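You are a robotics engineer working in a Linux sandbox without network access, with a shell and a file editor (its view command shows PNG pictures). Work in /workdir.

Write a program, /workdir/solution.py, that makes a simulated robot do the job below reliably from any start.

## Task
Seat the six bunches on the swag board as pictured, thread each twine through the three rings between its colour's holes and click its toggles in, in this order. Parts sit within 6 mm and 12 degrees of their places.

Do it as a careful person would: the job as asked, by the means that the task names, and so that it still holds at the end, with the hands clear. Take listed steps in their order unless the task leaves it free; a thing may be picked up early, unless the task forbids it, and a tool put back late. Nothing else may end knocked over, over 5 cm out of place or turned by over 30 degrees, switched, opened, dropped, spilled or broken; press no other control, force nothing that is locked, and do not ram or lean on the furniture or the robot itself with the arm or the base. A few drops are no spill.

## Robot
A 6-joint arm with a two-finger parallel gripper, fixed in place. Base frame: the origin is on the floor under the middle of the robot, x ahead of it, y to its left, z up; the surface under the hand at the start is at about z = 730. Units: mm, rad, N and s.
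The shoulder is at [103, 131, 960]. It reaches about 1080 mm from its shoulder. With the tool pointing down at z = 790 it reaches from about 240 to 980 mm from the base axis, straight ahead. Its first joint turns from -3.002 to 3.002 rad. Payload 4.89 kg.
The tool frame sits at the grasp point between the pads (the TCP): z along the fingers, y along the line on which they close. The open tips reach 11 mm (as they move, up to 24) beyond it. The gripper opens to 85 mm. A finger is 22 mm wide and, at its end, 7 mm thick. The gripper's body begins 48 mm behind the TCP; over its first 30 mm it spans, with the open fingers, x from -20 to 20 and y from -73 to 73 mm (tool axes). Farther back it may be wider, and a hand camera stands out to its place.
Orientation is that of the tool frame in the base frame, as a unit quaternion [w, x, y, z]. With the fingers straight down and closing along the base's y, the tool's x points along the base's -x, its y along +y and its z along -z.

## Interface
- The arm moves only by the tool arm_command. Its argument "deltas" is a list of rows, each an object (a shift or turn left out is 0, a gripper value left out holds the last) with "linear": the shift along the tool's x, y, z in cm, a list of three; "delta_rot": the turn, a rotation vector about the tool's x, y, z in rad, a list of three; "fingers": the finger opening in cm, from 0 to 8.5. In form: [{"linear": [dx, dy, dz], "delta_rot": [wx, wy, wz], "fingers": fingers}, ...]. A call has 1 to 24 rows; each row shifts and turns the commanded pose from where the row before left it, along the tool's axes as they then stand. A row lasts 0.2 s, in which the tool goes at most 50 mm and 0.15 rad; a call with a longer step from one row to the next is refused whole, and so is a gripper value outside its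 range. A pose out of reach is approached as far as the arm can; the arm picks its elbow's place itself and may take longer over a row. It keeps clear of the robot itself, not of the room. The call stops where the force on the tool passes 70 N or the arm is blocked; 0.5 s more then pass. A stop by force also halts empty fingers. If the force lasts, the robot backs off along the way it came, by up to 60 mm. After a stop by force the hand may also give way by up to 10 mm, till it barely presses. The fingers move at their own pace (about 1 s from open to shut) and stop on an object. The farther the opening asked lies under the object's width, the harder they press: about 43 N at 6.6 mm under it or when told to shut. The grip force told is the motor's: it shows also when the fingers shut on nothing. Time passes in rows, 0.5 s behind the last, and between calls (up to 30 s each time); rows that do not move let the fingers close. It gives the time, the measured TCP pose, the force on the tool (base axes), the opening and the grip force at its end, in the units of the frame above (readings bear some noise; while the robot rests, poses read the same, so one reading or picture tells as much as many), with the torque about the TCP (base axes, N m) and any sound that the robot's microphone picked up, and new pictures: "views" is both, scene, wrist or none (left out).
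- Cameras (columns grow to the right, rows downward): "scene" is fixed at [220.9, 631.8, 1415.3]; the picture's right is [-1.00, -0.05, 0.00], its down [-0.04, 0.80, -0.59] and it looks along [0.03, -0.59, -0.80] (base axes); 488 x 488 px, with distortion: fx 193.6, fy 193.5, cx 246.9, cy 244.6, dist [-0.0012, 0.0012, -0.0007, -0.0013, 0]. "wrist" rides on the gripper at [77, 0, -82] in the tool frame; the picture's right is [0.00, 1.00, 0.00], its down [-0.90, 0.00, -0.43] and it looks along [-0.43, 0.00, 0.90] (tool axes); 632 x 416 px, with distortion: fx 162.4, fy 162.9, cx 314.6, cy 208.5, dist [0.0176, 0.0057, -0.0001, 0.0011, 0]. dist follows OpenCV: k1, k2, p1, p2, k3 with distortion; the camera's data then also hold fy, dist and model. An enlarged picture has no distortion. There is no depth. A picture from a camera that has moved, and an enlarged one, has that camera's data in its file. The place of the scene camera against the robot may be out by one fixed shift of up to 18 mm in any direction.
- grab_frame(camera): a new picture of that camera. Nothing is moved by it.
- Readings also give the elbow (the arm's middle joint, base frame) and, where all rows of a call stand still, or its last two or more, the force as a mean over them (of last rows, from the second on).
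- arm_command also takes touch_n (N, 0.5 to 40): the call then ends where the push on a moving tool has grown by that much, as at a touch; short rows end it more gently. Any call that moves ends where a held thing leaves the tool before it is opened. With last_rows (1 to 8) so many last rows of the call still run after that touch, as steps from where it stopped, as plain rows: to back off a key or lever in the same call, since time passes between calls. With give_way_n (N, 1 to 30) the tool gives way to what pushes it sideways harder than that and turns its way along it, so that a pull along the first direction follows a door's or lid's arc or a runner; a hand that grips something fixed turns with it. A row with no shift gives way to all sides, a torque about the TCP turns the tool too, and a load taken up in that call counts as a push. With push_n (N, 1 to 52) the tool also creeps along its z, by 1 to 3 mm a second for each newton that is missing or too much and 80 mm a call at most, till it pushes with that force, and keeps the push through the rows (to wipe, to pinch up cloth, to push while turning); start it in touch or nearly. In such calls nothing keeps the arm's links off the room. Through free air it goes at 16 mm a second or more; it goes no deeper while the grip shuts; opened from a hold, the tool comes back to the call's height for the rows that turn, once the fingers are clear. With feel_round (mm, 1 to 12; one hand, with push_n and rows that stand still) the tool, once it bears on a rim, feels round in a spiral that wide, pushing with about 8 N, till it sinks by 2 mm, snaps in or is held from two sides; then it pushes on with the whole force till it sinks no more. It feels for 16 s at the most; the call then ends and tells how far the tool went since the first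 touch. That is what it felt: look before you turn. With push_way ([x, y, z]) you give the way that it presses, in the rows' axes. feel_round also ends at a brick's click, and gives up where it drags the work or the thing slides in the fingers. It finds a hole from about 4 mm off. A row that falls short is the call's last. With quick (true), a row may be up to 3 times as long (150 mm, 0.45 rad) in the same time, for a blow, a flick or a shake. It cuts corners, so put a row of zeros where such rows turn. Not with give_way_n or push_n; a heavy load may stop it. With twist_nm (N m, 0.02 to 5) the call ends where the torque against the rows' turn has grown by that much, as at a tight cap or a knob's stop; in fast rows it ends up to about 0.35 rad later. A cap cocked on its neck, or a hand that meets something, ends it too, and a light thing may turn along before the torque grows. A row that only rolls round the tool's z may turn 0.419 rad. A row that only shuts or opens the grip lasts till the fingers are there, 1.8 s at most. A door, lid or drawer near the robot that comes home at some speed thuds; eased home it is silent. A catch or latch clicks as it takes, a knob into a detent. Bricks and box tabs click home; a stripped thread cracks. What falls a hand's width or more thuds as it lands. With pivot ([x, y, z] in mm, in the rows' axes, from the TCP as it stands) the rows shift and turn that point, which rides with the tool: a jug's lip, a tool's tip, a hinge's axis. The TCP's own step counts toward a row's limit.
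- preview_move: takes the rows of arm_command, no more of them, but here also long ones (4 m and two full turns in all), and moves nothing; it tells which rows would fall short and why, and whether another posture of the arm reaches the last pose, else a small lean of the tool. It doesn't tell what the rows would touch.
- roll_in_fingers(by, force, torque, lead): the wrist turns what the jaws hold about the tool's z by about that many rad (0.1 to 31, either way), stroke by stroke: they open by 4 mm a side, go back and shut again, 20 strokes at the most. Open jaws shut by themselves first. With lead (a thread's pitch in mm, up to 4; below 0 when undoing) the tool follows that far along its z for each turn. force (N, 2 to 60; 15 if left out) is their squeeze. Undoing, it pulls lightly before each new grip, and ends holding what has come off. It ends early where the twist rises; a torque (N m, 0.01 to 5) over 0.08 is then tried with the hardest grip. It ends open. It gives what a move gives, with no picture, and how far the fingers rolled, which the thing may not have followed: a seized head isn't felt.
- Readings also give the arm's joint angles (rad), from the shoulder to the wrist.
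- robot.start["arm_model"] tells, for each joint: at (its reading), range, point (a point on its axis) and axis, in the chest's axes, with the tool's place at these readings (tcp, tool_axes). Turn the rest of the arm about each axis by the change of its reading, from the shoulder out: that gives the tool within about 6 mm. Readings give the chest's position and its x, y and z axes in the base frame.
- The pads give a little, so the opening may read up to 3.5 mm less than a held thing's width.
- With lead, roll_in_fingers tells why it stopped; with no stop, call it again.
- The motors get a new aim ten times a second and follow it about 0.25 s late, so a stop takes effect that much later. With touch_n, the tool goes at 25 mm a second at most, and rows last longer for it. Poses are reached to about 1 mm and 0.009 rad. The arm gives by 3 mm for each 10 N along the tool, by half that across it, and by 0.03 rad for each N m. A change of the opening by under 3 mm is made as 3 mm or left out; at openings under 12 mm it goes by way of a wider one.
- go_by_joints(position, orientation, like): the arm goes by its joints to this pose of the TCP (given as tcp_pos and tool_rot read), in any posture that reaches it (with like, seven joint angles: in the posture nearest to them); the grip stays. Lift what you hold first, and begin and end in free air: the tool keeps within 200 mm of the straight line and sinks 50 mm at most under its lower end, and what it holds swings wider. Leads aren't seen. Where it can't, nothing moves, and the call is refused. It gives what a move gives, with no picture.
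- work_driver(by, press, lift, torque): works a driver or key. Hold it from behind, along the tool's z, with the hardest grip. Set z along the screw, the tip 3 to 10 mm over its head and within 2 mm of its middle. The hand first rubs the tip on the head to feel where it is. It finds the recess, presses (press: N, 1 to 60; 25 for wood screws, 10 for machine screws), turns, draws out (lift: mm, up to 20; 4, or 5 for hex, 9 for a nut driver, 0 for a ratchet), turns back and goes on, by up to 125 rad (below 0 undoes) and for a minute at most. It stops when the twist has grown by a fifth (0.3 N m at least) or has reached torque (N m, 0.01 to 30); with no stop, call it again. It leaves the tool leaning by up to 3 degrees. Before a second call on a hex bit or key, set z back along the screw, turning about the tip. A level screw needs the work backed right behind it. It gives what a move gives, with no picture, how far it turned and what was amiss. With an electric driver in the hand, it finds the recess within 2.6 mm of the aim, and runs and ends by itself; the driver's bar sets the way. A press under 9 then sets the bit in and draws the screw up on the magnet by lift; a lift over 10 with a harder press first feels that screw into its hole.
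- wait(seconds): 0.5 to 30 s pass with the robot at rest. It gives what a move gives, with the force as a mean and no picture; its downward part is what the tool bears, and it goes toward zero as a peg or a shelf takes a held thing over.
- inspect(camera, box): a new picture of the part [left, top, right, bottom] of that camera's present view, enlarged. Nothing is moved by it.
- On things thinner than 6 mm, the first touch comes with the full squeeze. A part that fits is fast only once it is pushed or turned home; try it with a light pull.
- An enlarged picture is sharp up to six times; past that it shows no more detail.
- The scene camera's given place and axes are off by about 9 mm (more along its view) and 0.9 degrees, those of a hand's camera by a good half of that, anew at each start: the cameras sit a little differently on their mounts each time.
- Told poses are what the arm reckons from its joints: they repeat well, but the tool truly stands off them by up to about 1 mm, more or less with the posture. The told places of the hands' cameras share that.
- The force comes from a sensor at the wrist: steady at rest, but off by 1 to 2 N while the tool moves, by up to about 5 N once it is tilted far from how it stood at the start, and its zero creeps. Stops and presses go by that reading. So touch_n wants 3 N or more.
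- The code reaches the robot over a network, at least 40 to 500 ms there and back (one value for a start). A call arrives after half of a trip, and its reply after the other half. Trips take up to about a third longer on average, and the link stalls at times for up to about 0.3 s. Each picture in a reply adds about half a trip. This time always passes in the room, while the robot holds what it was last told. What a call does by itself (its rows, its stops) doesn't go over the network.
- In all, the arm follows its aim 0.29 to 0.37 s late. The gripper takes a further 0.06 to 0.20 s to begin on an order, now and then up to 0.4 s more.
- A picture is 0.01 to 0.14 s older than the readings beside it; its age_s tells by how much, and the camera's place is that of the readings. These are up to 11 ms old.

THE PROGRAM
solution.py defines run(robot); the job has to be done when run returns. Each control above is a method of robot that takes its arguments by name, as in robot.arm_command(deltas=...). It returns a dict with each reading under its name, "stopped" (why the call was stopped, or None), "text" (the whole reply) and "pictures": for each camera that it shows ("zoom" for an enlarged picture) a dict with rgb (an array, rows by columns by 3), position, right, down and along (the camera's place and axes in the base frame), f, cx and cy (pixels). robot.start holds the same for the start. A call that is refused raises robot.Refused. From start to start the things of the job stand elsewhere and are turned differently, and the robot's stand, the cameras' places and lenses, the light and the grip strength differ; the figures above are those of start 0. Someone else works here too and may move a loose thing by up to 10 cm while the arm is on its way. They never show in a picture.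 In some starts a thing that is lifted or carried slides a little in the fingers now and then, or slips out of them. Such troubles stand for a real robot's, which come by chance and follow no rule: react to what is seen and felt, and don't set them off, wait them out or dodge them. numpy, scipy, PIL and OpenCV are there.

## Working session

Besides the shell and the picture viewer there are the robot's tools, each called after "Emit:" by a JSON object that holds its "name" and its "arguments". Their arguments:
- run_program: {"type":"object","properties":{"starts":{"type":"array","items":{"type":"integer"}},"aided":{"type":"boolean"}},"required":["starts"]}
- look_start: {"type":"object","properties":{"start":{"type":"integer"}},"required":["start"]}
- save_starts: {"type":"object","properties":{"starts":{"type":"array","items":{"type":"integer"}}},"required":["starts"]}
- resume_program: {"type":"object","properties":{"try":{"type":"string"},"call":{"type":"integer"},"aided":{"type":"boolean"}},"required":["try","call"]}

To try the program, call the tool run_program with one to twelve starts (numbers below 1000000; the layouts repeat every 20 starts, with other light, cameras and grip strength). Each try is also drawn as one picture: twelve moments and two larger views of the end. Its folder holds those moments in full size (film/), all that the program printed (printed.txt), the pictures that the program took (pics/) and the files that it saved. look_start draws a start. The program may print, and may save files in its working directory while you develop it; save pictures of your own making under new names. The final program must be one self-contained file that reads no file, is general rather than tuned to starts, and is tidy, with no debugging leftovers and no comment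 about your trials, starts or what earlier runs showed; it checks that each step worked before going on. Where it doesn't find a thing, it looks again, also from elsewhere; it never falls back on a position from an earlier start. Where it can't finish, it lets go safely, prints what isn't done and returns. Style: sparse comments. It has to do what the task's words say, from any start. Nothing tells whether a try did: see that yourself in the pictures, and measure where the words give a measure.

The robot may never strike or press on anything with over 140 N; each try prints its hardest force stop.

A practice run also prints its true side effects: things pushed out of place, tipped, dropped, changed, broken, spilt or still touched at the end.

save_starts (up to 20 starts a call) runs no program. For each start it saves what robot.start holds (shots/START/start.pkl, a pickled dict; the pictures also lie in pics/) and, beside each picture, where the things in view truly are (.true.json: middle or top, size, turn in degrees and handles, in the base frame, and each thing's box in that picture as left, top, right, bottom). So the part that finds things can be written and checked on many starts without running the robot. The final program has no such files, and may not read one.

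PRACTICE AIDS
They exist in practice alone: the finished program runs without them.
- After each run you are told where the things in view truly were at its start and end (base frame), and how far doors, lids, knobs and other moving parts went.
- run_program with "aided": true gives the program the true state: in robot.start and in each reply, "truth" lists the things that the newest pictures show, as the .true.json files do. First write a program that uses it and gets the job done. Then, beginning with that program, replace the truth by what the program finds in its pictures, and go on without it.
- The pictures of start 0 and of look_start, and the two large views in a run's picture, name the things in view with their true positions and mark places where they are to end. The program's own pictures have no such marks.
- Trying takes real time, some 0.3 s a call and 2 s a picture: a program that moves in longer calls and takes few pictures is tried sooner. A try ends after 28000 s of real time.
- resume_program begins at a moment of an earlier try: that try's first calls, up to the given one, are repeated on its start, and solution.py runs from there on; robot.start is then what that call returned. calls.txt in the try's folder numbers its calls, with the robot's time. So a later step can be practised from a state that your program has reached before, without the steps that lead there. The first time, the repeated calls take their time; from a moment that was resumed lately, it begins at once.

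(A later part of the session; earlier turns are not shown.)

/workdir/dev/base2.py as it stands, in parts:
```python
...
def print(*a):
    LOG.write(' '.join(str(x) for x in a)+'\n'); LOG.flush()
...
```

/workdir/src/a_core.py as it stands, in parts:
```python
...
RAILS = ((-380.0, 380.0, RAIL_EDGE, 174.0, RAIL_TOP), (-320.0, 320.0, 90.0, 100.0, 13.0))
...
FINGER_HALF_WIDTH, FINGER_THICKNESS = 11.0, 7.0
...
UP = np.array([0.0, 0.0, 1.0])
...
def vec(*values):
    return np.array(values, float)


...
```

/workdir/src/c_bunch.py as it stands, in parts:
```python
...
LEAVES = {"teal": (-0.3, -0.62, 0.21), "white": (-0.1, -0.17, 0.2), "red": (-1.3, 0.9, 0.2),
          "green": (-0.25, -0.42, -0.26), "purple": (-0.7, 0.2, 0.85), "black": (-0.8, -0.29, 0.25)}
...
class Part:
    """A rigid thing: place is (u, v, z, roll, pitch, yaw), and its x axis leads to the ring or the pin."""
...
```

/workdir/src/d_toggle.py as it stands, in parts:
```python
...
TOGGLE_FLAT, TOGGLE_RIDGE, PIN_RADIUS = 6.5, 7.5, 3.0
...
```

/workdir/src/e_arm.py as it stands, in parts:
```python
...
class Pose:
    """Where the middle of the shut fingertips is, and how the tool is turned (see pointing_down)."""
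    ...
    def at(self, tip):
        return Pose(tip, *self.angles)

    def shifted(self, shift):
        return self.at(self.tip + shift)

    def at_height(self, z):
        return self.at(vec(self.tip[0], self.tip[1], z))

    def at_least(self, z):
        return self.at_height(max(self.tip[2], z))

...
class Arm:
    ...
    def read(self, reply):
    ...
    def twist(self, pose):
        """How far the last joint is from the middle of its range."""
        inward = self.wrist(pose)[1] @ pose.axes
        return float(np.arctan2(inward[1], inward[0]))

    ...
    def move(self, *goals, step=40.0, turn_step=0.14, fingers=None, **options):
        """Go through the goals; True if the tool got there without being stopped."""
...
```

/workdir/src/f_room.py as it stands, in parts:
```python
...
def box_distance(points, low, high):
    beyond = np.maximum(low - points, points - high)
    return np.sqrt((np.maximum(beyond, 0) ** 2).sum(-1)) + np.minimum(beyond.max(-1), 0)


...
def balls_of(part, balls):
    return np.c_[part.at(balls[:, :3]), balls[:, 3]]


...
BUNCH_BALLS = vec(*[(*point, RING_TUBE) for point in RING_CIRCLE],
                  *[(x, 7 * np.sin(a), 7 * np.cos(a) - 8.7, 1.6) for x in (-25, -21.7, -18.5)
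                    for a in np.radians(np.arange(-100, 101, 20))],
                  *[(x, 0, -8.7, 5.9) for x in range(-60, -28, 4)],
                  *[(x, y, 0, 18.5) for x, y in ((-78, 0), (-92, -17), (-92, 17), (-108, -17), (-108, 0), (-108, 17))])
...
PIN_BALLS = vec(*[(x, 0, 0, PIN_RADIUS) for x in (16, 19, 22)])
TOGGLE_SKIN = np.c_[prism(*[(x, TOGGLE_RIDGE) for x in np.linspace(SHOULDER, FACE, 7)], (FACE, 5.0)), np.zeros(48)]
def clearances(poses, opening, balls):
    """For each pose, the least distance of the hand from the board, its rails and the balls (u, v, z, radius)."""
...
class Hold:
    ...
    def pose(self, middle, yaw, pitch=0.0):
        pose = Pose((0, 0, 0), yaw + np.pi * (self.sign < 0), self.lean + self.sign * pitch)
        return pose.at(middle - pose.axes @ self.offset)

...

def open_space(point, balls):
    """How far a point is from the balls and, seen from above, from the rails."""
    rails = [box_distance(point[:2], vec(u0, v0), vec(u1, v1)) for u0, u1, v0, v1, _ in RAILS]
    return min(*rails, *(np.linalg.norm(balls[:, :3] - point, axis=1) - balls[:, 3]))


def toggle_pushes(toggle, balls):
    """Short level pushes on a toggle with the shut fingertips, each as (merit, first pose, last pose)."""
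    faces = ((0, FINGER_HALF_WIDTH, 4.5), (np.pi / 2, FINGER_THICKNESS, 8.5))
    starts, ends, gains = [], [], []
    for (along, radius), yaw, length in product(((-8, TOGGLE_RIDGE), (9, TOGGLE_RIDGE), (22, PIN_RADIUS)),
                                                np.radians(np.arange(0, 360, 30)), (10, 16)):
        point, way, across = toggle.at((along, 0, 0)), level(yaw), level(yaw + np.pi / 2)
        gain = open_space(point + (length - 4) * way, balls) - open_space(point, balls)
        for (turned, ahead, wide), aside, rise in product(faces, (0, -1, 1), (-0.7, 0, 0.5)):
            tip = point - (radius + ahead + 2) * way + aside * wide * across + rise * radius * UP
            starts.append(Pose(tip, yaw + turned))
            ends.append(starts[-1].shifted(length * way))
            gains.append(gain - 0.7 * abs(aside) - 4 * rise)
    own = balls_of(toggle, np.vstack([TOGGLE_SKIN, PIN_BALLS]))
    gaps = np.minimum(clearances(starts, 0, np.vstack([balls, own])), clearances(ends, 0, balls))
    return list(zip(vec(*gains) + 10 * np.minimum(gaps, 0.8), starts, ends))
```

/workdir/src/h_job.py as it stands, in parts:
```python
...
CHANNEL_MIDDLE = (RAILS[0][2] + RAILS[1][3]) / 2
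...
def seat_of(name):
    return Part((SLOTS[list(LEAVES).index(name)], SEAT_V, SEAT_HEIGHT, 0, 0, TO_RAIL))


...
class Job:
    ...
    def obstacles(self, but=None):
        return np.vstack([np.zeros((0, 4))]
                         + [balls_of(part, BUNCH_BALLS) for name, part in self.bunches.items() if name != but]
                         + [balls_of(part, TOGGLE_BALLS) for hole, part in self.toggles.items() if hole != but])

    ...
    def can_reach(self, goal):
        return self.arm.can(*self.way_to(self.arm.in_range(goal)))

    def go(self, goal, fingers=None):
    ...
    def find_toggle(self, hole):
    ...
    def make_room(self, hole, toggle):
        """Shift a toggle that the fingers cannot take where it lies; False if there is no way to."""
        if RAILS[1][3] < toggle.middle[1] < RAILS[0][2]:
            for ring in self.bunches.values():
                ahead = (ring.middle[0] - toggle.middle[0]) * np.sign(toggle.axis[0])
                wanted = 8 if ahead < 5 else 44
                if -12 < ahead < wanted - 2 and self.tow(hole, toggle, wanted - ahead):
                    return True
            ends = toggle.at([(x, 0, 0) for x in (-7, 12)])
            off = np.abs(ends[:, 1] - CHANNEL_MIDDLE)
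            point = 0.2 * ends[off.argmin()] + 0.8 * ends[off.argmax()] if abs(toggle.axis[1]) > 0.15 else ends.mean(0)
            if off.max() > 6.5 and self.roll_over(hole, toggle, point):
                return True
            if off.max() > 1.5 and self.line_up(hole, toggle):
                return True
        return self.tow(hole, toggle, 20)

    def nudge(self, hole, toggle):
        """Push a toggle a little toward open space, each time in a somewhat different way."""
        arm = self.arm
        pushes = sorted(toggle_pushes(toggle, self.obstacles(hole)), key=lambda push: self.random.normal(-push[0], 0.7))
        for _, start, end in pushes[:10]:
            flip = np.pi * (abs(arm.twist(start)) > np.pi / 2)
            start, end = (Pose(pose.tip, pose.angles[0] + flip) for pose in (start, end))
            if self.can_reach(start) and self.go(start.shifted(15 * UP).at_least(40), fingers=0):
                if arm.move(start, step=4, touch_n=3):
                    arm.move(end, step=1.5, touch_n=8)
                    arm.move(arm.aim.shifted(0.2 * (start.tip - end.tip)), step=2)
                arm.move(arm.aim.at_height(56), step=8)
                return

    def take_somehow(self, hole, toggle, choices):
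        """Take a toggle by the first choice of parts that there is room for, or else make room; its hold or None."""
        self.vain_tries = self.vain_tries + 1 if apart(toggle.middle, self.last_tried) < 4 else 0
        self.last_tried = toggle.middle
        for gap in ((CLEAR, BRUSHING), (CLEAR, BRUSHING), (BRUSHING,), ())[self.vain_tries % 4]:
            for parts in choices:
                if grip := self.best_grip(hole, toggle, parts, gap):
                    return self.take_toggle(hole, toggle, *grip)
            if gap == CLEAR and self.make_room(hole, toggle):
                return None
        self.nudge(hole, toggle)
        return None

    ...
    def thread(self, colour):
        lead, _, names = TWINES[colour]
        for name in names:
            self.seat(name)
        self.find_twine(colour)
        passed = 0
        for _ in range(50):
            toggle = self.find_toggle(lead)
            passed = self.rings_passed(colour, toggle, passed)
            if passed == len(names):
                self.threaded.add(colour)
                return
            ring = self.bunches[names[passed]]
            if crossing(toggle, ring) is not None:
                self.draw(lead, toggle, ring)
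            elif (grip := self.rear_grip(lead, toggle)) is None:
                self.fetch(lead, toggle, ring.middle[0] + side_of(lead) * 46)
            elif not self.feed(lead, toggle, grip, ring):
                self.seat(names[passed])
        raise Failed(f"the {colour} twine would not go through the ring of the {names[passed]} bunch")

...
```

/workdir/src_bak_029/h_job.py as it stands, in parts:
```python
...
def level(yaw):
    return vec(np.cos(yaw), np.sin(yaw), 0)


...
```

```bash
cd /workdir && rm -rf src_bak_036 && cp -r src src_bak_036 && python3 - <<'EOF'
import re
p='src/h_job.py'; s=open(p).read()
s=s.replace("""                if arm.move(start, step=4, touch_n=3):
                    arm.move(end, step=1.5, touch_n=8)
""","""                arm.move(start, step=4, touch_n=3)
                if arm.pose.tip[2] < start.tip[2] + 3:
                    arm.move(end.at_least(arm.pose.tip[2]), step=1.5, touch_n=8)
""")
s=s.replace("""            ends = toggle.at([(x, 0, 0) for x in (-7, 12)])
            off = np.abs(ends[:, 1] - CHANNEL_MIDDLE)
""","""            ends = toggle.at([(x, 0, 0) for x in (-7, 12)])
            off = np.abs(ends[:, 1] - CHANNEL_MIDDLE) * (abs(toggle.axis[1]) < 0.57)
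""")
s=s.replace("        for _ in range(50):\n            toggle = self.find_toggle(lead)","        for _ in range(80):\n            toggle = self.find_toggle(lead)")
open(p,'w').write(s)
p='src/f_room.py'; s=open(p).read()
s=s.replace("(0, -1, 1), (-0.7, 0, 0.5))","(0, -1, 1), (-0.35, 0, 0.5))")
open(p,'w').write(s)
EOF
diff -r src src_bak_036; cat dev/args.json; grep -n -B3 -A3 "#343" runs/036_start41/log.txt | cut -c1-140 | head -20; grep -E '^DROP' runs/036_start41/log.txt | head; cat dev/inj.py | head -40
```

```text
diff -r src/f_room.py src_bak_036/f_room.py
136c136
<         for (turned, ahead, wide), aside, rise in product(faces, (0, -1, 1), (-0.35, 0, 0.5)):
---
>         for (turned, ahead, wide), aside, rise in product(faces, (0, -1, 1), (-0.7, 0, 0.5)):
diff -r src/h_job.py src_bak_036/h_job.py
389c389
<             off = np.abs(ends[:, 1] - CHANNEL_MIDDLE) * (abs(toggle.axis[1]) < 0.57)
---
>             off = np.abs(ends[:, 1] - CHANNEL_MIDDLE)
405,407c405,406
<                 arm.move(start, step=4, touch_n=3)
<                 if arm.pose.tip[2] < start.tip[2] + 3:
<                     arm.move(end.at_least(arm.pose.tip[2]), step=1.5, touch_n=8)
---
>                 if arm.move(start, step=4, touch_n=3):
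>                     arm.move(end, step=1.5, touch_n=8)
517c516
<         for _ in range(80):
---
>         for _ in range(50):
["034_start27","plug",[3,2],["teal","white","red","green","purple","black"],[[353,103,10],[55,150,20]]]
450-#340 move [-207.3   71.8  109.9] [-1.  0.  0.] err [ 0.5  0.2 -0.5] F [-0.4  0.4  0.8] o 25.9  543.5
451-#341 look v100 work/g/thread/find_toggle/g/measure_toggle/look_at
452-#342 move [-205.6  162.3  109.9] [-1.  0.  0.] err [0.1 0.3 0.1] F [-0.3 -0.4  0.6] o 25.9  545.3
453:#343 look v101 work/g/thread/find_toggle/g/measure_toggle/look_at
454:<< #343 measure_toggle = [-153.1  127.     6.5] r0 p0.0 y-49.7 s0.98 | red toggle err [-0.2  0.1  0.5] 40 90
455:>> #343 fetch 1 [-153.1  127.     6.5] r0 p0.0 y-49.7 s0.98 -141.84
456:<< #343 best_grip = None
457:>> #343 roll_over 1 [-153.1  127.     6.5] r0 p0.0 y-49.7 s0.98 [-155.2  129.4    6.5]
458-#345 move [-155.2  128.3   25.7] [ 90. -28.   0.] err [-0.4 -0.6 -0.2] F [-1.5 -1.1  1.4] o 0.0  552.7
459-#346 move [-155.2  128.3   13.7] [ 90. -28.   0.] err [-0.4 -0.   3.7] F [-1.8 -0.3  1.6] o 0.0 STOP stopped in row 6: the force on the 
460-#347 move [-155.6  115.8   16.6] [ 90. -28.   0.] err [ 0.5 -0.2  1.2] F [-2.   1.4  3.4] o 0.0  557.3
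DROP at [136.5  84.6  65. ] [90.1 -0.3  0.1] work/seat_all/g/seat/g/place_bunch
DROP at [259.9 117.7  65.2] [90.5  0.4 -0.2] work/seat_all/g/seat/g/place_bunch
DROP at [-246.9  125.4   18.7] [-1.8 -4.1  0. ] work/g/thread/g/draw
DROP at [-136.1  132.4   28.9] [17.5  0.2 29.6] work/g/thread/g/draw
DROP at [-122.8  143.8   43.9] [-0.6 -0.1  3.5] work/g/thread/g/fetch/g/lay
DROP at [-142.6  128.7   17. ] [-5.  -0.2 -0.3] work/g/thread/g/feed
DROP at [-61.1 123.7  24.3] [-7.3 -1.1  0. ] work/g/thread/g/draw
DROP at [149.1 150.5  27.1] [-177.8   -0.1    0.3] work/g/thread/g/feed
_carry=Job.carry
class _Inj: rng=None; p=0.08; left=8
def _carry2(s,*goals,**k):
    a=s.arm
    if _Inj.rng is None: _Inj.rng=np.random.default_rng(int(a.robot.start['pictures']['wrist']['rgb'].sum())+int(open('/workdir/dev/seed').read()))
    if a.opening>2 and _Inj.left>0 and 'touch_n' not in k and _Inj.rng.random()<_Inj.p:
        poses=a.route(list(map(a.in_range,goals)),6.0,0.06); i=int(_Inj.rng.integers(1,len(poses))); _Inj.left-=1
        sub=poses[1:i+1]; a.move(*(sub[::-1][::3][::-1]),step=20)
        log('DROP at',a.pose.tip,np.degrees(a.pose.angles),_who())
        a.set_fingers(a.opening+9); a.move(a.aim.shifted(8*UP)); a.set_fingers(0)
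        return False
    return _carry(s,*goals,**k)
Job.carry=_carry2
_run=run
def run(robot):
    t0=time.process_time(); jobs=[]
    init=Job.__init__
    def i2(s,r): jobs.append(s); init(s,r)
    Job.__init__=i2
    try:
        _run(_Proxy(robot)); log('DONE' if not jobs[0].left_to_do() else 'FAILED '+str(jobs[0].left_to_do()))
    except Exception:
        log('CRASH',traceback.format_exc()); print('CRASH')
    job=jobs[0]; a=job.arm
    log('FRAME',a.frame.origin.round(2).tolist(),np.degrees(a.frame.yaw),a.mount.round(4).tolist(),'cpu',time.process_time()-t0)
    for s in (-1,1):
        job.go(Pose((200*s,20,150),TO_RAIL)); a.look(vec((410*s,-100,0),(0,170,0)),20)
    log('END',things())
```

```bash
cd /workdir && echo '["036_start41","thread","red",["teal","white","red","green","purple","black"],[-153,127,6.5]]' > dev/args.json && dev/mk e12 && echo ok
```

```text
ok
```

Emit:
{"name": "resume_program", "arguments": {"try": "036_start41", "call": 343, "aided": true}}

```text
start 41: the program ran to its end; ended at 2561 s after 812 calls; force stops 0; side effects: none; picture: runs/037_start41/film.png
truly, at the start (base frame, mm): ringed willow bunch middle [610.0, -507.0, 759.0], turned 45.0 degrees; ringed bud bunch middle [759.0, -359.0, 759.0], turned 45.0 degrees; ringed berry bunch middle [462.0, -656.0, 759.0], turned 45.0 degrees; ringed fern bunch middle [833.0, -284.0, 759.0], turned 45.0 degrees; ringed heather bunch middle [536.0, -582.0, 759.0], turned 45.0 degrees; ringed eucalyptus bunch middle [684.0, -433.0, 759.0], turned 45.0 degrees; red twine middle [322.0, -661.0, 743.0]; blue twine middle [838.0, -145.0, 743.0]; blue toggle middle [951.0, -227.0, 747.0], turned 45.0 degrees; blue toggle middle [920.0, -258.0, 747.0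], turned 45.0 degrees
truly, at the end (base frame, mm): ringed willow bunch middle [332.0, -545.0, 759.0], turned 44.0 degrees; ringed bud bunch middle [396.0, -482.0, 759.0], turned 45.0 degrees; ringed berry bunch middle [458.0, -417.0, 759.0], turned 45.0 degrees; ringed fern bunch middle [593.0, -283.0, 759.0], turned 45.0 degrees; ringed heather bunch middle [656.0, -220.0, 759.0], turned 44.0 degrees; ringed eucalyptus bunch middle [720.0, -156.0, 759.0], turned 45.0 degrees; red twine middle [311.0, -587.0, 746.0]; red toggle middle [404.0, -775.0, 747.0], turned 45.0 degrees; red toggle middle [369.0, -442.0, 748.0], turned 49.0 degrees; blue twine middle [838.0, -145.0, 743.0]; swag board middle [579.0, -403.0, 743.0], turned 45.0 degrees
FAILED the red twine would not go through the ring of the red bunch
```

```bash
cd /workdir && grep -E '^[^#]|STOP' runs/037_start41/log.txt | dev/f | grep -v -E 'measure_toggle|best_grip = None|fetch' | cut -c1-150 | head -70
```

```text
>> #0 thread red
<< #4 mt = [-153.5 127.1 6.5] r0 p0.0 y-49.8 s0.93 | red e [-0.5 0.2 0.5] 40 90
>> #10 tow 1 [-153.5 127.1 6.5] r0 p0.0 y-49.8 s0.93 20
>> #10 nudge 1 [-153.5 127.1 6.5] r0 p0.0 y-49.8 s0.93
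#13 move [-127.2 124.7 3.9] [360. 0. 0.] err [0.1 0.1 2.7] F [-0.4 -0.1 1. ] o 0.0 STOP row 10: touch 579.2
<< #20 mt = [-160.8 123.5 6.5] r0 p0.0 y-47.8 s0.96 | red e [0.1 0.2 0.5] 42 90
>> #26 tow 1 [-160.8 123.5 6.5] r0 p0.0 y-47.8 s0.96 20
>> #26 nudge 1 [-160.8 123.5 6.5] r0 p0.0 y-47.8 s0.96
#29 move [-134.2 121.3 3.9] [360. 0. 0.] err [-0.4 0.4 3.4] F [-0.4 -0.4 1.1] o 0.0 STOP row 10: touch 614.5
<< #34 mt = [-161.8 123.5 6.5] r0 p0.0 y-47.4 s0.96 | red e [-0.9 0.2 0.5] 43 90
>> #34 tow 1 [-161.8 123.5 6.5] r0 p0.0 y-47.4 s0.96 20
>> #34 nudge 1 [-161.8 123.5 6.5] r0 p0.0 y-47.4 s0.96
<< #44 mt = [-164.7 124.7 6.5] r0 p0.0 y-57.5 s0.94 | red e [-0.3 -0.5 0.5] 32 90
>> #44 nudge 1 [-164.7 124.7 6.5] r0 p0.0 y-57.5 s0.94
<< #54 mt = [-168.2 125.4 6.5] r0 p0.0 y-64.2 s0.99 | red e [-0.6 0.7 0.5] 25 90
>> #54 nudge 1 [-168.2 125.4 6.5] r0 p0.0 y-64.2 s0.99
#58 move [-156.6 114.1 6. ] [450. 0. 0.] err [ 4.6 -0.2 0.7] F [-1. -0.3 1. ] o 0.0 STOP row 7: touch 694.4
<< #64 mt = [-171.8 125.4 6.5] r0 p0.0 y-66.9 s0.99 | red e [-0.1 0.6 0.5] 23 90
>> #64 tow 1 [-171.8 125.4 6.5] r0 p0.0 y-66.9 s0.99 20
>> #64 nudge 1 [-171.8 125.4 6.5] r0 p0.0 y-66.9 s0.99
<< #74 mt = [-174.8 125.5 6.5] r0 p0.0 y-72.6 s0.99 | red e [-0.7 0.5 0.5] 17 90
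>> #74 tow 1 [-174.8 125.5 6.5] r0 p0.0 y-72.6 s0.99 18.22
>> #74 tow 1 [-174.8 125.5 6.5] r0 p0.0 y-72.6 s0.99 20
>> #74 nudge 1 [-174.8 125.5 6.5] r0 p0.0 y-72.6 s0.99
#77 move [-151.6 116.9 3.9] [360. 0. 0.] err [ 0.1 -0.9 2.5] F [-0.5 -0.5 0.8] o 0.0 STOP row 10: touch 750.7
#78 move [-161.6 116.9 6.4] [360. 0. 0.] err [ 8.6 -0.1 0.4] F [ 1.6 -0.9 0.9] o 0.0 STOP row 5: touch 752.5
<< #84 mt = [-175. 125.6 6.5] r0 p0.0 y-73.5 s0.97 | red e [0.4 0.6 0.5] 15 90
>> #84 nudge 1 [-175. 125.6 6.5] r0 p0.0 y-73.5 s0.97
#88 move [-162. 121.5 4. ] [360. 0. 0.] err [ 8.7 0.3 -0. ] F [ 2.3 -0.3 1.2] o 0.0 STOP row 5: touch 776.6
<< #94 mt = [-174.2 125.3 6.5] r0 p0.0 y-78.0 s0.98 | red e [-0.6 0.2 0.5] 12 90
>> #94 nudge 1 [-174.2 125.3 6.5] r0 p0.0 y-78.0 s0.98
#98 move [-161.8 121. 4.2] [360. 0. 0.] err [ 8.7 -0. 0.3] F [ 2.5 -0.1 0.8] o 0.0 STOP row 5: touch 799.2
<< #104 mt = [-174.6 125.6 6.5] r0 p0.0 y-77.5 s0.96 | red e [-0.3 1.2 0.5] 13 90
>> #104 tow 1 [-174.6 125.6 6.5] r0 p0.0 y-77.5 s0.96 18.36
>> #104 tow 1 [-174.6 125.6 6.5] r0 p0.0 y-77.5 s0.96 20
>> #104 nudge 1 [-174.6 125.6 6.5] r0 p0.0 y-77.5 s0.96
#108 move [-162.2 121.3 4.4] [360. 0. 0.] err [ 8.8 -0.3 -0.1] F [ 2. -0.4 0.8] o 0.0 STOP row 5: touch 824.9
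<< #114 mt = [-174.7 125.5 6.5] r0 p0.0 y-77.1 s0.97 | red e [0.4 0.4 0.5] 13 90
>> #114 tow 1 [-174.7 125.5 6.5] r0 p0.0 y-77.1 s0.97 18.31
>> #114 tow 1 [-174.7 125.5 6.5] r0 p0.0 y-77.1 s0.97 20
>> #114 nudge 1 [-174.7 125.5 6.5] r0 p0.0 y-77.1 s0.97
#118 move [-162.2 121.2 3.9] [360. 0. 0.] err [8.3 0.1 0.1] F [ 1.4 -0.3 0.5] o 0.0 STOP row 5: touch 851.9
<< #124 mt = [-173.5 125.8 6.5] r0 p0.0 y-85.7 s0.98 | red e [-0.4 0.6 0.5] 4 90
>> #124 nudge 1 [-173.5 125.8 6.5] r0 p0.0 y-85.7 s0.98
#128 move [-162.3 116.8 3.9] [360. 0. 0.] err [ 6. 0.2 -0.5] F [ 2. -0.1 0.6] o 0.0 STOP row 7: touch 875.6
<< #134 mt = [-175.9 125.6 6.5] r0 p0.0 y-86.6 s1.00 | red e [-0.1 0.4 -0.5] 3 90
>> #134 nudge 1 [-175.9 125.6 6.5] r0 p0.0 y-86.6 s1.00
#138 move [-164.9 121.2 3.9] [360. 0. 0.] err [ 8.1 0.1 -0.1] F [ 1.9 -0.5 1.2] o 0.0 STOP row 6: touch 898.3
<< #144 mt = [-176.3 126. 6.5] r0 p0.0 y-86.5 s0.99 | red e [-0.5 0.8 0.5] 3 90
>> #144 tow 1 [-176.3 126. 6.5] r0 p0.0 y-86.5 s0.99 16.74
>> #144 tow 1 [-176.3 126. 6.5] r0 p0.0 y-86.5 s0.99 20
>> #144 nudge 1 [-176.3 126. 6.5] r0 p0.0 y-86.5 s0.99
#148 move [-165.2 121.5 4. ] [360. 0. 0.] err [ 8.4 -0.4 -0.1] F [ 1.4 -0.3 1.3] o 0.0 STOP row 5: touch 923.4
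<< #154 mt = [-176.3 125.8 6.5] r0 p0.0 y-86.3 s1.00 | red e [-0.5 0.6 -0.5] 3 90
>> #154 tow 1 [-176.3 125.8 6.5] r0 p0.0 y-86.3 s1.00 16.71
>> #154 tow 1 [-176.3 125.8 6.5] r0 p0.0 y-86.3 s1.00 20
>> #154 nudge 1 [-176.3 125.8 6.5] r0 p0.0 y-86.3 s1.00
#158 move [-165.2 121.4 3.9] [360. 0. 0.] err [ 8.3 0.3 -0.6] F [ 2. -0.3 1.1] o 0.0 STOP row 6: touch 950.9
<< #164 mt = [-176.2 125.7 6.5] r0 p0.0 y-86.0 s1.00 | red e [-0.4 0.5 -0.5] 4 90
>> #164 nudge 1 [-176.2 125.7 6.5] r0 p0.0 y-86.0 s1.00
#168 move [-165.1 121.2 3.9] [360. 0. 0.] err [ 8.5 0. -0.2] F [1.3 0.1 1.1] o 0.0 STOP row 6: touch 973.5
<< #174 mt = [-176.4 125.6 6.5] r0 p0.0 y-85.9 s1.00 | red e [-0.6 0.4 -0.5] 4 90
>> #174 nudge 1 [-176.4 125.6 6.5] r0 p0.0 y-85.9 s1.00
#178 move [-165.3 121.1 3.9] [360. 0. 0.] err [8.6 0.1 0. ] F [ 1.1 -0.5 1.1] o 0.0 STOP row 6: touch 994.6
<< #184 mt = [-176.6 125.9 6.5] r0 p0.0 y-85.8 s0.99 | red e [-0.8 0.7 -0.5] 4 90
>> #184 tow 1 [-176.6 125.9 6.5] r0 p0.0 y-85.8 s0.99 16.40
>> #184 tow 1 [-176.6 125.9 6.5] r0 p0.0 y-85.8 s0.99 20
>> #184 nudge 1 [-176.6 125.9 6.5] r0 p0.0 y-85.8 s0.99
#188 move [-165.4 121.4 4.3] [360. 0. 0.] err [ 8.6 -0.1 0. ] F [ 1.7 -0.6 1.1] o 0.0 STOP row 6: touch 1018.7
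<< #194 mt = [-176.5 125.9 6.5] r0 p0.0 y-85.6 s1.00 | red e [ 0. -0. -0.5] 4 90
```

```bash
cd /workdir && python3 - <<'EOF'
p='src/f_room.py'; s=open(p).read()
i=s.index("def open_space(point, balls):")
s=s[:i]+'''def room_gained(toggle, point, shift, balls):
    """How much farther a shift of a toggle's point brings it from the rails, and the whole toggle from the balls."""
    def from_rails(spot):
        return min(30, *(box_distance(spot[:2], vec(u0, v0), vec(u1, v1)) for u0, u1, v0, v1, _ in RAILS))

    def from_balls(share):
        line = toggle.at([(x, 0, 0) for x in (-8, 7, 22)]) + share * shift
        return (np.linalg.norm(balls[:, :3] - line[:, None], axis=2) - balls[:, 3]).min(1).clip(None, 40).mean()

    return from_rails(point + shift) - from_rails(point) + 5 * (from_balls(0.2) - from_balls(0))


def toggle_strokes(toggle, balls):
    """Short strokes of the shut fingertips that push a toggle or drag it by its top, as (merit, start, end)."""
    faces = ((0, FINGER_HALF_WIDTH, 4.5), (np.pi / 2, FINGER_THICKNESS, 8.5))
    starts, ends, gains = [], [], []
    for (along, radius), yaw, length in product(((-8, TOGGLE_RIDGE), (9, TOGGLE_RIDGE), (22, PIN_RADIUS)),
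                                                np.radians(np.arange(0, 360, 30)), (10, 16)):
        point, way, across = toggle.at((along, 0, 0)), level(yaw), level(yaw + np.pi / 2)
        gain = room_gained(toggle, point, (length - 4) * way, balls)
        for (turned, ahead, wide), aside, rise in product(faces, (0, -1, 1), (-0.35, 0, 0.5, 1.15)):
            on_top = rise > 1
            behind = 2 - ahead if on_top else radius + ahead + 2
            starts.append(Pose(point - behind * way + aside * wide * across + rise * radius * UP, yaw + turned))
            ends.append(starts[-1].shifted(length * way - 3 * on_top * UP))
            gains.append(gain - 0.7 * abs(aside) - 4 * rise)
    own = balls_of(toggle, np.vstack([TOGGLE_SKIN, PIN_BALLS]))
    gaps = np.minimum(clearances(starts, 0, np.vstack([balls, own])), clearances(ends, 0, balls))
    return list(zip(vec(*gains) + 10 * np.minimum(gaps, 0.8), starts, ends))


'''
open(p,'w').write(s)
p='src/h_job.py'; s=open(p).read()
i=s.index("    def nudge(self"); j=s.index("    def take_somehow")
s=s[:i]+'''    def nudge(self, hole, toggle):
        """Push or drag a toggle a little toward open space; after tries in vain, in ever more varied ways."""
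        arm, spread = self.arm, min(0.7 + 0.3 * self.vain_tries, 3)
        strokes = toggle_strokes(toggle, self.obstacles(hole))
        for _, start, end in sorted(strokes, key=lambda stroke: self.random.normal(-stroke[0], spread))[:10]:
            flip = np.pi * (abs(arm.twist(start)) > np.pi / 2)
            start, end = (Pose((*pose.tip[:2], end.tip[2]), pose.angles[0] + flip) for pose in (start, end))
            if self.can_reach(start) and self.go(start.shifted(15 * UP).at_least(40), fingers=0):
                arm.move(start, step=3, touch_n=3)
                if arm.pose.tip[2] < start.tip[2] + 4.5:
                    arm.move(end.at_least(arm.pose.tip[2] - 1), step=1.5, touch_n=8)
                    arm.move(arm.aim.shifted(0.2 * (start.tip - end.tip) + 1.5 * UP), step=2)
                arm.move(arm.aim.at_height(56), step=8)
                return

'''+s[j:]
open(p,'w').write(s)
EOF
cat > dev/t_push.py <<'EOF'
exec(open('/workdir/dev/data.py').read())
balls=np.vstack([balls_of(seat_of(n),BUNCH_BALLS) for n in LEAVES])
for u,v,y in ((-153,127,-50),(-153,123,-50),(-140,125,-40),(-176,125.8,-86),(-170,125,-66),(-140,116,50),(-165,130,0),(-165,112,0),(-170,80,90),(-140,82,0)):
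    t=Part((u,v,6.5,0,0,np.radians(y))); t0=time.time()
    r=sorted(toggle_strokes(t,balls),key=lambda p:-p[0]); print(u,v,y,round(time.time()-t0,1))
    for m,a,b in r[:3]: print('     ',round(m,1),a.tip,b.tip-a.tip,np.degrees(a.angles[0]))
EOF
grep -n "open_space\|toggle_pushes" src/*.py dev/hook*.py; python3 dev/t_push.py
```

```text
-153 127 -50 6.0
      14.7 [-155.6  128.8   15.1] [  8.  -13.9  -3. ] 390.0
      14.2 [-158.1  128.1   15.1] [  0. -16.  -3.] 360.0
      14.0 [-149.7  127.6   15.1] [  8.  -13.9  -3. ] 300.0
-153 123 -50 5.9
      12.3 [-150.3  124.6   15.1] [13.9 -8.  -3. ] 330.0
      12.3 [-153.8  126.6   15.1] [13.9 -8.  -3. ] 420.0
      11.6 [-152.6  120.7   15.1] [13.9 -8.  -3. ] 330.0
-140 125 -40 5.8
      11.1 [-112.6  123.7    6.5] [-16.   0.   0.] 180.0
      10.6 [-148.6  125.8   15.1] [ -8.  -13.9  -3. ] 330.0
      9.8 [-112.6  119.2   10.2] [-16.   0.   0.] 180.0
-176 125.8 -86 5.8
      14.6 [-167.6  133.8   15.1] [16.  0. -3.] 0.0
      14.6 [-166.4  116.8   15.1] [16.  0. -3.] 0.0
      13.9 [-167.6  129.3   15.1] [16.  0. -3.] 0.0
-170 125 -66 6.0
      17.9 [-165.5  127.8   15.1] [13.9 -8.  -3. ] 330.0
      15.7 [-158.5  121.3   15.1] [13.9  8.  -3. ] 29.999999999999996
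      15.7 [-162.   119.3   15.1] [13.9  8.  -3. ] 119.99999999999999
-140 116 50 6.0
      16.9 [-147.6  114.2   15.1] [-8.  13.9 -3. ] 210.0
      14.5 [-145.1  114.9   15.1] [ 0. 16. -3.] 180.0
      13.8 [-136.6  114.9   15.1] [ 0. 16. -3.] 180.0
-165 130 0 5.2
      17.8 [-165.2  125.5   15.1] [13.9 -8.  -3. ] 330.0
      17.8 [-148.2  125.5   15.1] [13.9 -8.  -3. ] 330.0
      17.8 [-151.7  127.5   15.1] [13.9 -8.  -3. ] 420.0
-165 112 0 4.5
      20.6 [-148.2  116.5   15.1] [13.9  8.  -3. ] 29.999999999999996
      20.6 [-151.7  114.5   15.1] [13.9  8.  -3. ] 119.99999999999999
      19.9 [-163.   112.6   15.1] [13.9  8.  -3. ] 29.999999999999996
-170 80 90 4.0
      18.9 [-162.2   84.5   15.1] [13.9 -8.  -3. ] 330.0
      18.8 [-167.5   84.7   15.1] [  8.  -13.9  -3. ] 390.0
      18.2 [-161.4   76.9   15.1] [13.9 -8.  -3. ] 420.0
-140 82 0 4.0
      12.3 [-135.5   74.2   15.1] [ -8.  -13.9  -3. ] 239.99999999999997
      12.3 [-133.5   77.7   15.1] [ -8.  -13.9  -3. ] 330.0
      11.6 [-139.4   76.5   15.1] [ -8.  -13.9  -3. ] 239.99999999999997
```

```bash
cd /workdir && sed -i 's/gains.append(gain - 0.7 \* abs(aside) - 4 \* rise)/gains.append(gain \/ (1 + on_top) - 0.7 * abs(aside) - 3 * rise)/' src/f_room.py && grep -n "gains.append" src/f_room.py && grep -E '^(FRAME|>> #0)' runs/037_start41/log.txt; head -3 runs/037_start41/calls.txt; wc -l runs/037_start41/calls.txt; echo '["036_start41","thread","red",["teal","white","red","green","purple","black"],[-176,126,6.5]]' > dev/args.json && dev/mk e12 && sed -n 535,540p runs/037_start41/calls.txt
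```

```text
147:            gains.append(gain / (1 + on_top) - 0.7 * abs(aside) - 3 * rise)
>> #0 thread red
1 4.1 s arm_command
2 4.2 s inspect
3 4.5 s inspect
1155 runs/037_start41/calls.txt
535 1022.4 s arm_command
536 1025.9 s arm_command
537 1026.0 s inspect
538 1027.8 s arm_command
539 1027.9 s inspect
540 1034.8 s preview_move
```

Emit:
{"name": "resume_program", "arguments": {"try": "037_start41", "call": 537, "aided": true}}

```text
start 41: the program ran to its end; ended at 1757 s after 285 calls; force stops 0; side effects: none; picture: runs/038_start41/film.png
truly, at the start (base frame, mm): ringed willow bunch middle [610.0, -507.0, 759.0], turned 45.0 degrees; ringed bud bunch middle [759.0, -359.0, 759.0], turned 45.0 degrees; ringed berry bunch middle [462.0, -656.0, 759.0], turned 45.0 degrees; ringed fern bunch middle [833.0, -284.0, 759.0], turned 45.0 degrees; ringed heather bunch middle [536.0, -582.0, 759.0], turned 45.0 degrees; ringed eucalyptus bunch middle [684.0, -433.0, 759.0], turned 45.0 degrees; red twine middle [322.0, -661.0, 743.0]; blue twine middle [838.0, -145.0, 743.0]; blue toggle middle [951.0, -227.0, 747.0], turned 45.0 degrees; blue toggle middle [920.0, -258.0, 747.0], turned 45.0 degrees
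truly, at the end (base frame, mm): ringed willow bunch middle [332.0, -544.0, 759.0], turned 44.0 degrees; ringed bud bunch middle [395.0, -481.0, 759.0], turned 45.0 degrees; ringed berry bunch middle [459.0, -417.0, 759.0], turned 45.0 degrees; ringed fern bunch middle [594.0, -282.0, 759.0], turned 45.0 degrees; ringed heather bunch middle [657.0, -219.0, 759.0], turned 44.0 degrees; ringed eucalyptus bunch middle [721.0, -156.0, 759.0], turned 45.0 degrees; red toggle middle [404.0, -774.0, 747.0], turned 43.0 degrees; blue twine middle [838.0, -145.0, 743.0]; blue toggle middle [951.0, -227.0, 747.0], turned 45.0 degrees; blue toggle middle [920.0, -258.0, 747.0], turned 45.0 degrees; swag board middle [580.0, -403.0, 743.0], turned 45.0 degrees; swag leaflet middle [948.0, -595.0, 863.0], turned -129.0 degrees
```

```bash
cd /workdir && grep -E '^[^#]|STOP' runs/038_start41/log.txt | dev/f | grep -v -E 'best_grip = None|fetch' | cut -c1-130 | head -60
```

```text
>> #0 thread red
<< #5 mt = [-176.2 125.9 6.5] r0 p0.0 y-83.8 s0.96 | red e [ 0.5 0. -0.5] 4 90
>> #11 tow 1 [-176.2 125.9 6.5] r0 p0.0 y-83.8 s0.96 16.80
>> #11 tow 1 [-176.2 125.9 6.5] r0 p0.0 y-83.8 s0.96 20
>> #11 nudge 1 [-176.2 125.9 6.5] r0 p0.0 y-83.8 s0.96
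<< #21 mt = [-172.6 126. 6.5] r0 p0.0 y-85.1 s0.99 | red e [-0.2 0.1 -0.5] 4 90
>> #27 tow 1 [-172.6 126. 6.5] r0 p0.0 y-85.1 s0.99 20
>> #27 nudge 1 [-172.6 126. 6.5] r0 p0.0 y-85.1 s0.99
#30 move [-165.5 129.4 12.1] [510. 0. 0.] err [ 0.4 -0.5 2.2] F [-0.1 -0.2 1.9] o 0.0 STOP row 10: touch 1106.9
<< #38 mt = [-169.6 125.8 6.5] r0 p0.0 y-86.0 s0.99 | red e [-0.1 -0.1 0.5] 4 90
>> #38 nudge 1 [-169.6 125.8 6.5] r0 p0.0 y-86.0 s0.99
<< #48 mt = [-169.5 125.8 6.5] r0 p0.0 y-86.4 s0.98 | red e [-0.1 -0.1 0.5] 4 90
>> #48 nudge 1 [-169.5 125.8 6.5] r0 p0.0 y-86.4 s0.98
<< #60 mt = [-169.5 125.5 6.5] r0 p0.0 y-84.8 s0.97 | red e [ 0.1 -0.4 0.5] 4 90
>> #60 tow 1 [-169.5 125.5 6.5] r0 p0.0 y-84.8 s0.97 20
>> #60 nudge 1 [-169.5 125.5 6.5] r0 p0.0 y-84.8 s0.97
<< #70 mt = [-169.4 125.6 6.5] r0 p0.0 y-85.5 s0.99 | red e [ 0.1 -0.3 0.5] 4 90
>> #70 tow 1 [-169.4 125.6 6.5] r0 p0.0 y-85.5 s0.99 20
>> #70 nudge 1 [-169.4 125.6 6.5] r0 p0.0 y-85.5 s0.99
<< #80 mt = [-164.6 125.8 6.5] r0 p0.0 y-86.7 s0.99 | red e [-0.1 0.6 -0.5] 4 90
>> #80 tow 1 [-164.6 125.8 6.5] r0 p0.0 y-86.7 s0.99 20
>> #80 nudge 1 [-164.6 125.8 6.5] r0 p0.0 y-86.7 s0.99
#83 move [-156.3 121.3 12.1] [30. 0. 0.] err [-0.4 0.3 2.2] F [-0.7 -0.3 2.3] o 0.0 STOP row 10: touch 1268.6
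<< #90 mt = [-164.4 125.8 6.5] r0 p0.0 y-87.1 s0.99 | red e [ 0. 0.6 -0.5] 4 90
>> #90 tow 1 [-164.4 125.8 6.5] r0 p0.0 y-87.1 s0.99 20
>> #90 nudge 1 [-164.4 125.8 6.5] r0 p0.0 y-87.1 s0.99
#93 move [-162.3 129.4 12.1] [390. 0. 0.] err [-0. -0.1 1.9] F [-0.8 0.2 1.6] o 0.0 STOP row 10: touch 1298.9
<< #100 mt = [-162.7 125.8 6.5] r0 p0.0 y-85.7 s0.99 | red e [ 0.5 0.7 -0.5] 4 90
>> #100 nudge 1 [-162.7 125.8 6.5] r0 p0.0 y-85.7 s0.99
#103 move [-154.3 133.8 12.1] [0. 0. 0.] err [0.2 0.2 1.1] F [-0.6 0.4 1.7] o 0.0 STOP row 10: touch 1325.1
<< #110 mt = [-162.4 125.8 6.5] r0 p0.0 y-86.3 s0.98 | red e [-0. -0.1 -0.5] 4 90
>> #110 nudge 1 [-162.4 125.8 6.5] r0 p0.0 y-86.3 s0.98
#113 move [-160.4 129.4 12.1] [390. 0. 0.] err [ 0.1 -0.5 0.7] F [-1.1 0.2 1.3] o 0.0 STOP row 10: touch 1351.0
#114 move [-152.4 115.6 12.1] [390. 0. 0.] err [-0.6 0.7 0.2] F [-1. 0.7 0.6] o 0.0 STOP row 11: touch 1354.1
<< #120 mt = [-162.2 125.6 6.5] r0 p0.0 y-85.1 s0.99 | red e [-0.4 0.4 0.5] 5 90
>> #120 tow 1 [-162.2 125.6 6.5] r0 p0.0 y-85.1 s0.99 20
>> #120 nudge 1 [-162.2 125.6 6.5] r0 p0.0 y-85.1 s0.99
<< #131 mt = [-162.4 125.7 6.5] r0 p0.0 y-85.8 s0.98 | red e [-0.7 0.6 0.5] 5 90
>> #131 tow 1 [-162.4 125.7 6.5] r0 p0.0 y-85.8 s0.98 20
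>> #131 nudge 1 [-162.4 125.7 6.5] r0 p0.0 y-85.8 s0.98
#134 move [-154. 133.7 12.1] [0. 0. 0.] err [0.3 0.2 0.3] F [-0.6 0.3 1.6] o 0.0 STOP row 10: touch 1416.5
<< #141 mt = [-162.1 125.5 6.5] r0 p0.0 y-85.6 s0.99 | red e [-0.4 0.3 0.5] 5 90
>> #141 nudge 1 [-162.1 125.5 6.5] r0 p0.0 y-85.6 s0.99
<< #151 mt = [-162.2 125.5 6.5] r0 p0.0 y-85.8 s0.98 | red e [-0.5 0.3 0.5] 5 90
>> #151 nudge 1 [-162.2 125.5 6.5] r0 p0.0 y-85.8 s0.98
<< #161 mt = [-162.2 125.6 6.5] r0 p0.0 y-84.7 s0.98 | red e [-0.4 0.4 0.5] 5 90
>> #161 tow 1 [-162.2 125.6 6.5] r0 p0.0 y-84.7 s0.98 20
>> #161 nudge 1 [-162.2 125.6 6.5] r0 p0.0 y-84.7 s0.98
<< #171 mt = [-162.1 125.5 6.5] r0 p0.0 y-85.8 s0.98 | red e [-0.4 0.3 0.5] 5 90
>> #171 tow 1 [-162.1 125.5 6.5] r0 p0.0 y-85.8 s0.98 20
>> #171 nudge 1 [-162.1 125.5 6.5] r0 p0.0 y-85.8 s0.98
<< #183 mt = [-162.1 125.4 6.5] r0 p0.0 y-84.8 s0.97 | red e [-0.4 0.2 0.5] 5 90
>> #183 nudge 1 [-162.1 125.4 6.5] r0 p0.0 y-84.8 s0.97
<< #193 mt = [-162.2 125.6 6.5] r0 p0.0 y-85.7 s0.98 | red e [-0.5 0.5 0.5] 5 90
>> #193 nudge 1 [-162.2 125.6 6.5] r0 p0.0 y-85.7 s0.98
<< #203 mt = [-162.3 125.4 6.5] r0 p0.0 y-86.4 s0.96 | red e [-0.6 0.2 0.5] 5 90
>> #203 tow 1 [-162.3 125.4 6.5] r0 p0.0 y-86.4 s0.96 20
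>> #203 nudge 1 [-162.3 125.4 6.5] r0 p0.0 y-86.4 s0.96
<< #215 mt = [-162.2 125.5 6.5] r0 p0.0 y-84.7 s0.98 | red e [-0.5 0.3 0.5] 5 90
>> #215 tow 1 [-162.2 125.5 6.5] r0 p0.0 y-84.7 s0.98 20
```

```bash
cd /workdir && grep -E '^[^#]|STOP' runs/038_start41/log.txt | dev/f | grep -v -E 'best_grip = None|fetch| tow' | cut -c1-130 | tail -22; awk '/>> #141 nudge/,/<< #171/' runs/038_start41/log.txt | grep -E 'move' | grep -v "o 25" | cut -c1-130
```

```text
<< #193 mt = [-162.2 125.6 6.5] r0 p0.0 y-85.7 s0.98 | red e [-0.5 0.5 0.5] 5 90
>> #193 nudge 1 [-162.2 125.6 6.5] r0 p0.0 y-85.7 s0.98
<< #203 mt = [-162.3 125.4 6.5] r0 p0.0 y-86.4 s0.96 | red e [-0.6 0.2 0.5] 5 90
>> #203 nudge 1 [-162.3 125.4 6.5] r0 p0.0 y-86.4 s0.96
<< #215 mt = [-162.2 125.5 6.5] r0 p0.0 y-84.7 s0.98 | red e [-0.5 0.3 0.5] 5 90
>> #215 nudge 1 [-162.2 125.5 6.5] r0 p0.0 y-84.7 s0.98
<< #225 mt = [-157.4 126.1 6.5] r0 p0.0 y-85.6 s0.99 | red e [ 0. 1. -0.5] -177 90
<< #226 best_grip = [Pose([-157.1 114.1 2.5],[-85.6 -0. -8. ]), body, 20.00]
<< #230 take = Hold([-12.5 -0. -3.4],-0)
>> #231 lay 1 Hold([-12.5 -0. -3.4],-0) -141.00
<< #240 mt = [-141.7 152.5 22.5] r0 p0.0 y-0.6 s0.99 | red e [-0.6 0. 0.5] 90 90
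>> #241 feed 1 [-141.7 152.5 22.5] r0 p0.0 y-0.6 s0.99 Pose([-152.2 152.6 18.8],[-0.6 0. 0. ]) [-95. 128. 17.8] r0 p0.0 y90.0 s0.0
<< #245 take = Hold([10.7 -0. -4.2],-0)
<< #254 mt = [-102.5 129.2 10.7] r14 p23.9 y8.1 s0.92 | red e [-0. 0. -0.5] -24 114
>> #254 draw 1 [-102.5 129.2 10.7] r14 p23.9 y8.1 s0.92 [-95. 128. 17.8] r0 p0.0 y90.0 s0.00
<< #255 best_grip = [Pose([-76. 134.5 17. ],[14.8 0.8 14.6]), pin, 12.00]
<< #259 take = Hold([-27.8 0. 6.2],-24)
>> #261 lay 1 Hold([-27.8 0. 6.2],-24) -51.00
<< #273 mt = [-52.9 156.3 22.5] r0 p0.0 y50.7 s0.97 | red e [-0.5 -0.3 0.5] -39 90
>> #279 survey
END [('willow', ([-275.3, 75. , 18. ]), -1, 0), ('bud', ([-186.2, 74.8, 18. ]), 0, 0), ('berry', ([-95.7, 74.6, 18. ]), 0, 0), ('f
DONE
#143 move [-162.8  128.5   40. ] [360.   0.   0.] err [ 0.   0.4 -0.3] F [-1.1  0.2  1.4] o 0.0  1441.3
#144 move [-162.8  128.5   12.1] [360.   0.   0.] err [0.2 0.1 0.2] F [-1.2 -0.6  2.8] o 0.0  1444.1
#145 move [-162.8  112.5   12.1] [360.   0.   0.] err [0.2 0.1 0.3] F [-0.5  0.6  0.9] o 0.0  1447.2
#146 move [-162.6  115.7   13.8] [-0.  0.  0.] err [ 0.3 -0.6 -0.5] F [-0.4  0.1  0.7] o 0.0  1448.6
#147 move [-162.5  115.4   56. ] [-0.  0.  0.] err [ 0.3 -0.2  0.2] F [-0.5  0.2  0.5] o 0.0  1450.9
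#153 move [-151.5  117.1   40. ] [30.  0.  0.] err [-0.1  0.2  0.2] F [-0.8  0.1  1.6] o 0.0  1467.7
#154 move [-151.5  117.1   12.1] [30.  0.  0.] err [-0.1 -0.3 -0. ] F [-0.4  0.3  2.3] o 0.0  1470.5
#155 move [-142.9  122.1   12.1] [30.  0.  0.] err [-0.3 -0.2 -0. ] F [-0.9 -0.6  1.7] o 0.0  1472.8
#156 move [-144.8  121.    13.6] [30. -0. -0.] err [-0.6 -0.  -0.5] F [-0.6  0.3  1.2] o 0.0  1474.2
#157 move [-145.1  121.    56. ] [30. -0. -0.] err [-0.2 -0.1 -0.7] F [-0.8  0.2  0.4] o 0.0  1476.5
#163 move [-160.5  129.2   40. ] [390.   0.   0.] err [ 0.3 -0.5  0.1] F [-0.6 -0.4  1.2] o 0.0  1495.9
#164 move [-160.5  129.2   12.1] [390.   0.   0.] err [ 0.3 -0.7  0.3] F [-0.8 -0.5  1.4] o 0.0  1498.8
#165 move [-152.5  115.4   12.1] [390.   0.   0.] err [-0.7  0.4  0.2] F [-1.8  1.8  3.6] o 0.0  1501.9
#166 move [-154.4  118.4   13.7] [30. -0.  0.] err [-0.1 -0.4 -0.7] F [-0.5 -0.4  0.4] o 0.0  1503.3
#167 move [-154.5  118.2   56. ] [30. -0.  0.] err [-0.1  0.1 -0.7] F [-0.6  0.   0.4] o 0.0  1505.6
```

```bash
cd /workdir && python3 - <<'EOF'
p='src/f_room.py'; s=open(p).read()
i=s.index("def room_gained("); j=s.index("def toggle_strokes(")
s=s[:i]+'''def room_gained(toggle, along, shift, balls):
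    """About how much farther from the rails and the balls a toggle gets when it is shifted at a point of its length."""
    def room(line):
        rails = [box_distance(line[:, :2], vec(u0, v0), vec(u1, v1)) for u0, u1, v0, v1, _ in RAILS]
        others = (np.linalg.norm(balls[:, :3] - line[:, None], axis=2) - balls[:, 3]).min(1)
        return min(np.min(rails), 25) + np.minimum(others, 40).mean()

    stations = vec(-14, 4, 23)
    before = toggle.middle + np.outer(stations, toggle.axis)
    swing = np.outer((stations - along) * (along - 3) / 500, shift - shift @ toggle.axis * toggle.axis)
    return 3 * (room(before + (shift + swing) / 3) - room(before))


'''+s[j:]
s=s.replace("gain = room_gained(toggle, point, (length - 4) * way, balls)","gain = room_gained(toggle, along, (length - 4) * way, balls)")
s=s.replace("length * way - 3 * on_top * UP","length * way - 4 * on_top * UP")
open(p,'w').write(s)
p='src/h_job.py'; s=open(p).read()
s=s.replace("arm.move(end.at_least(arm.pose.tip[2] - 1), step=1.5, touch_n=8)","arm.move(end.at_least(arm.pose.tip[2] - 2.5), step=1.5, touch_n=12)")
s=s.replace("0.2 * (start.tip - end.tip) + 1.5 * UP","0.2 * (start.tip - end.tip) + 3 * UP")
open(p,'w').write(s)
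EOF
python3 dev/t_push.py; dev/mk e12
```

```text
-153 127 -50 6.4
      8.8 [-150.3  128.6   15.1] [13.9 -8.  -4. ] 330.0
      8.5 [-155.6  128.8   15.1] [  8.  -13.9  -4. ] 390.0
      8.1 [-138.6  125.    15.1] [13.9 -8.  -4. ] 420.0
-153 123 -50 8.4
      8.4 [-126.9  114.6    5.5] [-10.   0.   0.] 270.0
      7.5 [-128.7  115.2   10.2] [-8.7  5.   0. ] 240.00000000000003
      7.4 [-126.9  114.6    6.5] [-10.   0.   0.] 270.0
-140 125 -40 9.1
      8.7 [-112.6  123.7    6.5] [-10.   0.   0.] 180.0
      8.5 [-112.6  123.7    6.5] [-16.   0.   0.] 180.0
      7.9 [-112.6  119.2   10.2] [-10.   0.   0.] 180.0
-176 125.8 -86 8.8
      10.2 [-166.4  116.8   15.1] [16.  0. -4.] 0.0
      9.5 [-166.4  112.3   15.1] [16.  0. -4.] 0.0
      9.5 [-166.4  121.3   15.1] [16.  0. -4.] 0.0
-170 125 -66 10.5
      10.3 [-157.3  116.8   15.1] [16.  0. -4.] 0.0
      10.3 [-161.3  116.8   15.1] [16.  0. -4.] 90.0
      9.6 [-157.3  112.3   15.1] [16.  0. -4.] 0.0
-140 116 50 7.4
      9.4 [-118.6  112.9   10.2] [-5.   8.7  0. ] 210.0
      9.1 [-113.7  118.4    3.9] [-10.   0.   0.] 180.0
      8.9 [-113.7  118.4    6.5] [-10.   0.   0.] 180.0
-165 130 0 10.0
      9.7 [-148.2  125.5   15.1] [13.9 -8.  -4. ] 330.0
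      9.7 [-151.7  127.5   15.1] [13.9 -8.  -4. ] 420.0
      9.0 [-150.5  121.6   15.1] [13.9 -8.  -4. ] 330.0
-165 112 0 10.0
      11.3 [-146.1  112.1   15.1] [ 8.  13.9 -4. ] 149.99999999999997
      10.8 [-156.   117.    15.1] [ 0. 16. -4.] 180.0
      10.1 [-147.5  117.    15.1] [ 0. 16. -4.] 180.0
-170 80 90 9.4
      7.4 [-161.    76.5   15.1] [16.  0. -4.] 0.0
      7.2 [-160.    72.6   15.1] [ 8.7  5.  -4. ] 29.999999999999996
      6.7 [-151.5   71.1   10.2] [-8.7  5.   0. ] 240.00000000000003
-140 82 0 6.4
      7.4 [-135.5   74.2   15.1] [ -8.  -13.9  -4. ] 239.99999999999997
      7.4 [-133.5   77.7   15.1] [ -8.  -13.9  -4. ] 330.0
      6.7 [-138.8   77.5   15.1] [-13.9  -8.   -4. ] 210.00000000000003
```

Emit:
{"name": "resume_program", "arguments": {"try": "037_start41", "call": 537, "aided": true}}

```text
start 41: the program ran to its end; ended at 1464 s after 182 calls; force stops 0; side effects: none; picture: runs/039_start41/film.png
truly, at the start (base frame, mm): ringed willow bunch middle [610.0, -507.0, 759.0], turned 45.0 degrees; ringed bud bunch middle [759.0, -359.0, 759.0], turned 45.0 degrees; ringed berry bunch middle [462.0, -656.0, 759.0], turned 45.0 degrees; ringed fern bunch middle [833.0, -284.0, 759.0], turned 45.0 degrees; ringed heather bunch middle [536.0, -582.0, 759.0], turned 45.0 degrees; ringed eucalyptus bunch middle [684.0, -433.0, 759.0], turned 45.0 degrees; red twine middle [322.0, -661.0, 743.0]; blue twine middle [838.0, -145.0, 743.0]; blue toggle middle [951.0, -227.0, 747.0], turned 45.0 degrees; blue toggle middle [920.0, -258.0, 747.0], turned 45.0 degrees
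truly, at the end (base frame, mm): ringed willow bunch middle [332.0, -544.0, 759.0], turned 44.0 degrees; ringed bud bunch middle [395.0, -481.0, 759.0], turned 45.0 degrees; ringed berry bunch middle [459.0, -417.0, 759.0], turned 44.0 degrees; ringed fern bunch middle [594.0, -282.0, 759.0], turned 45.0 degrees; ringed heather bunch middle [657.0, -219.0, 759.0], turned 44.0 degrees; ringed eucalyptus bunch middle [721.0, -156.0, 759.0], turned 45.0 degrees; red toggle middle [404.0, -774.0, 747.0], turned 43.0 degrees; blue twine middle [838.0, -145.0, 743.0]; blue toggle middle [951.0, -227.0, 747.0], turned 45.0 degrees; blue toggle middle [920.0, -258.0, 747.0], turned 45.0 degrees; swag board middle [580.0, -403.0, 743.0], turned 45.0 degrees; swag leaflet middle [948.0, -595.0, 863.0], turned -129.0 degrees
```

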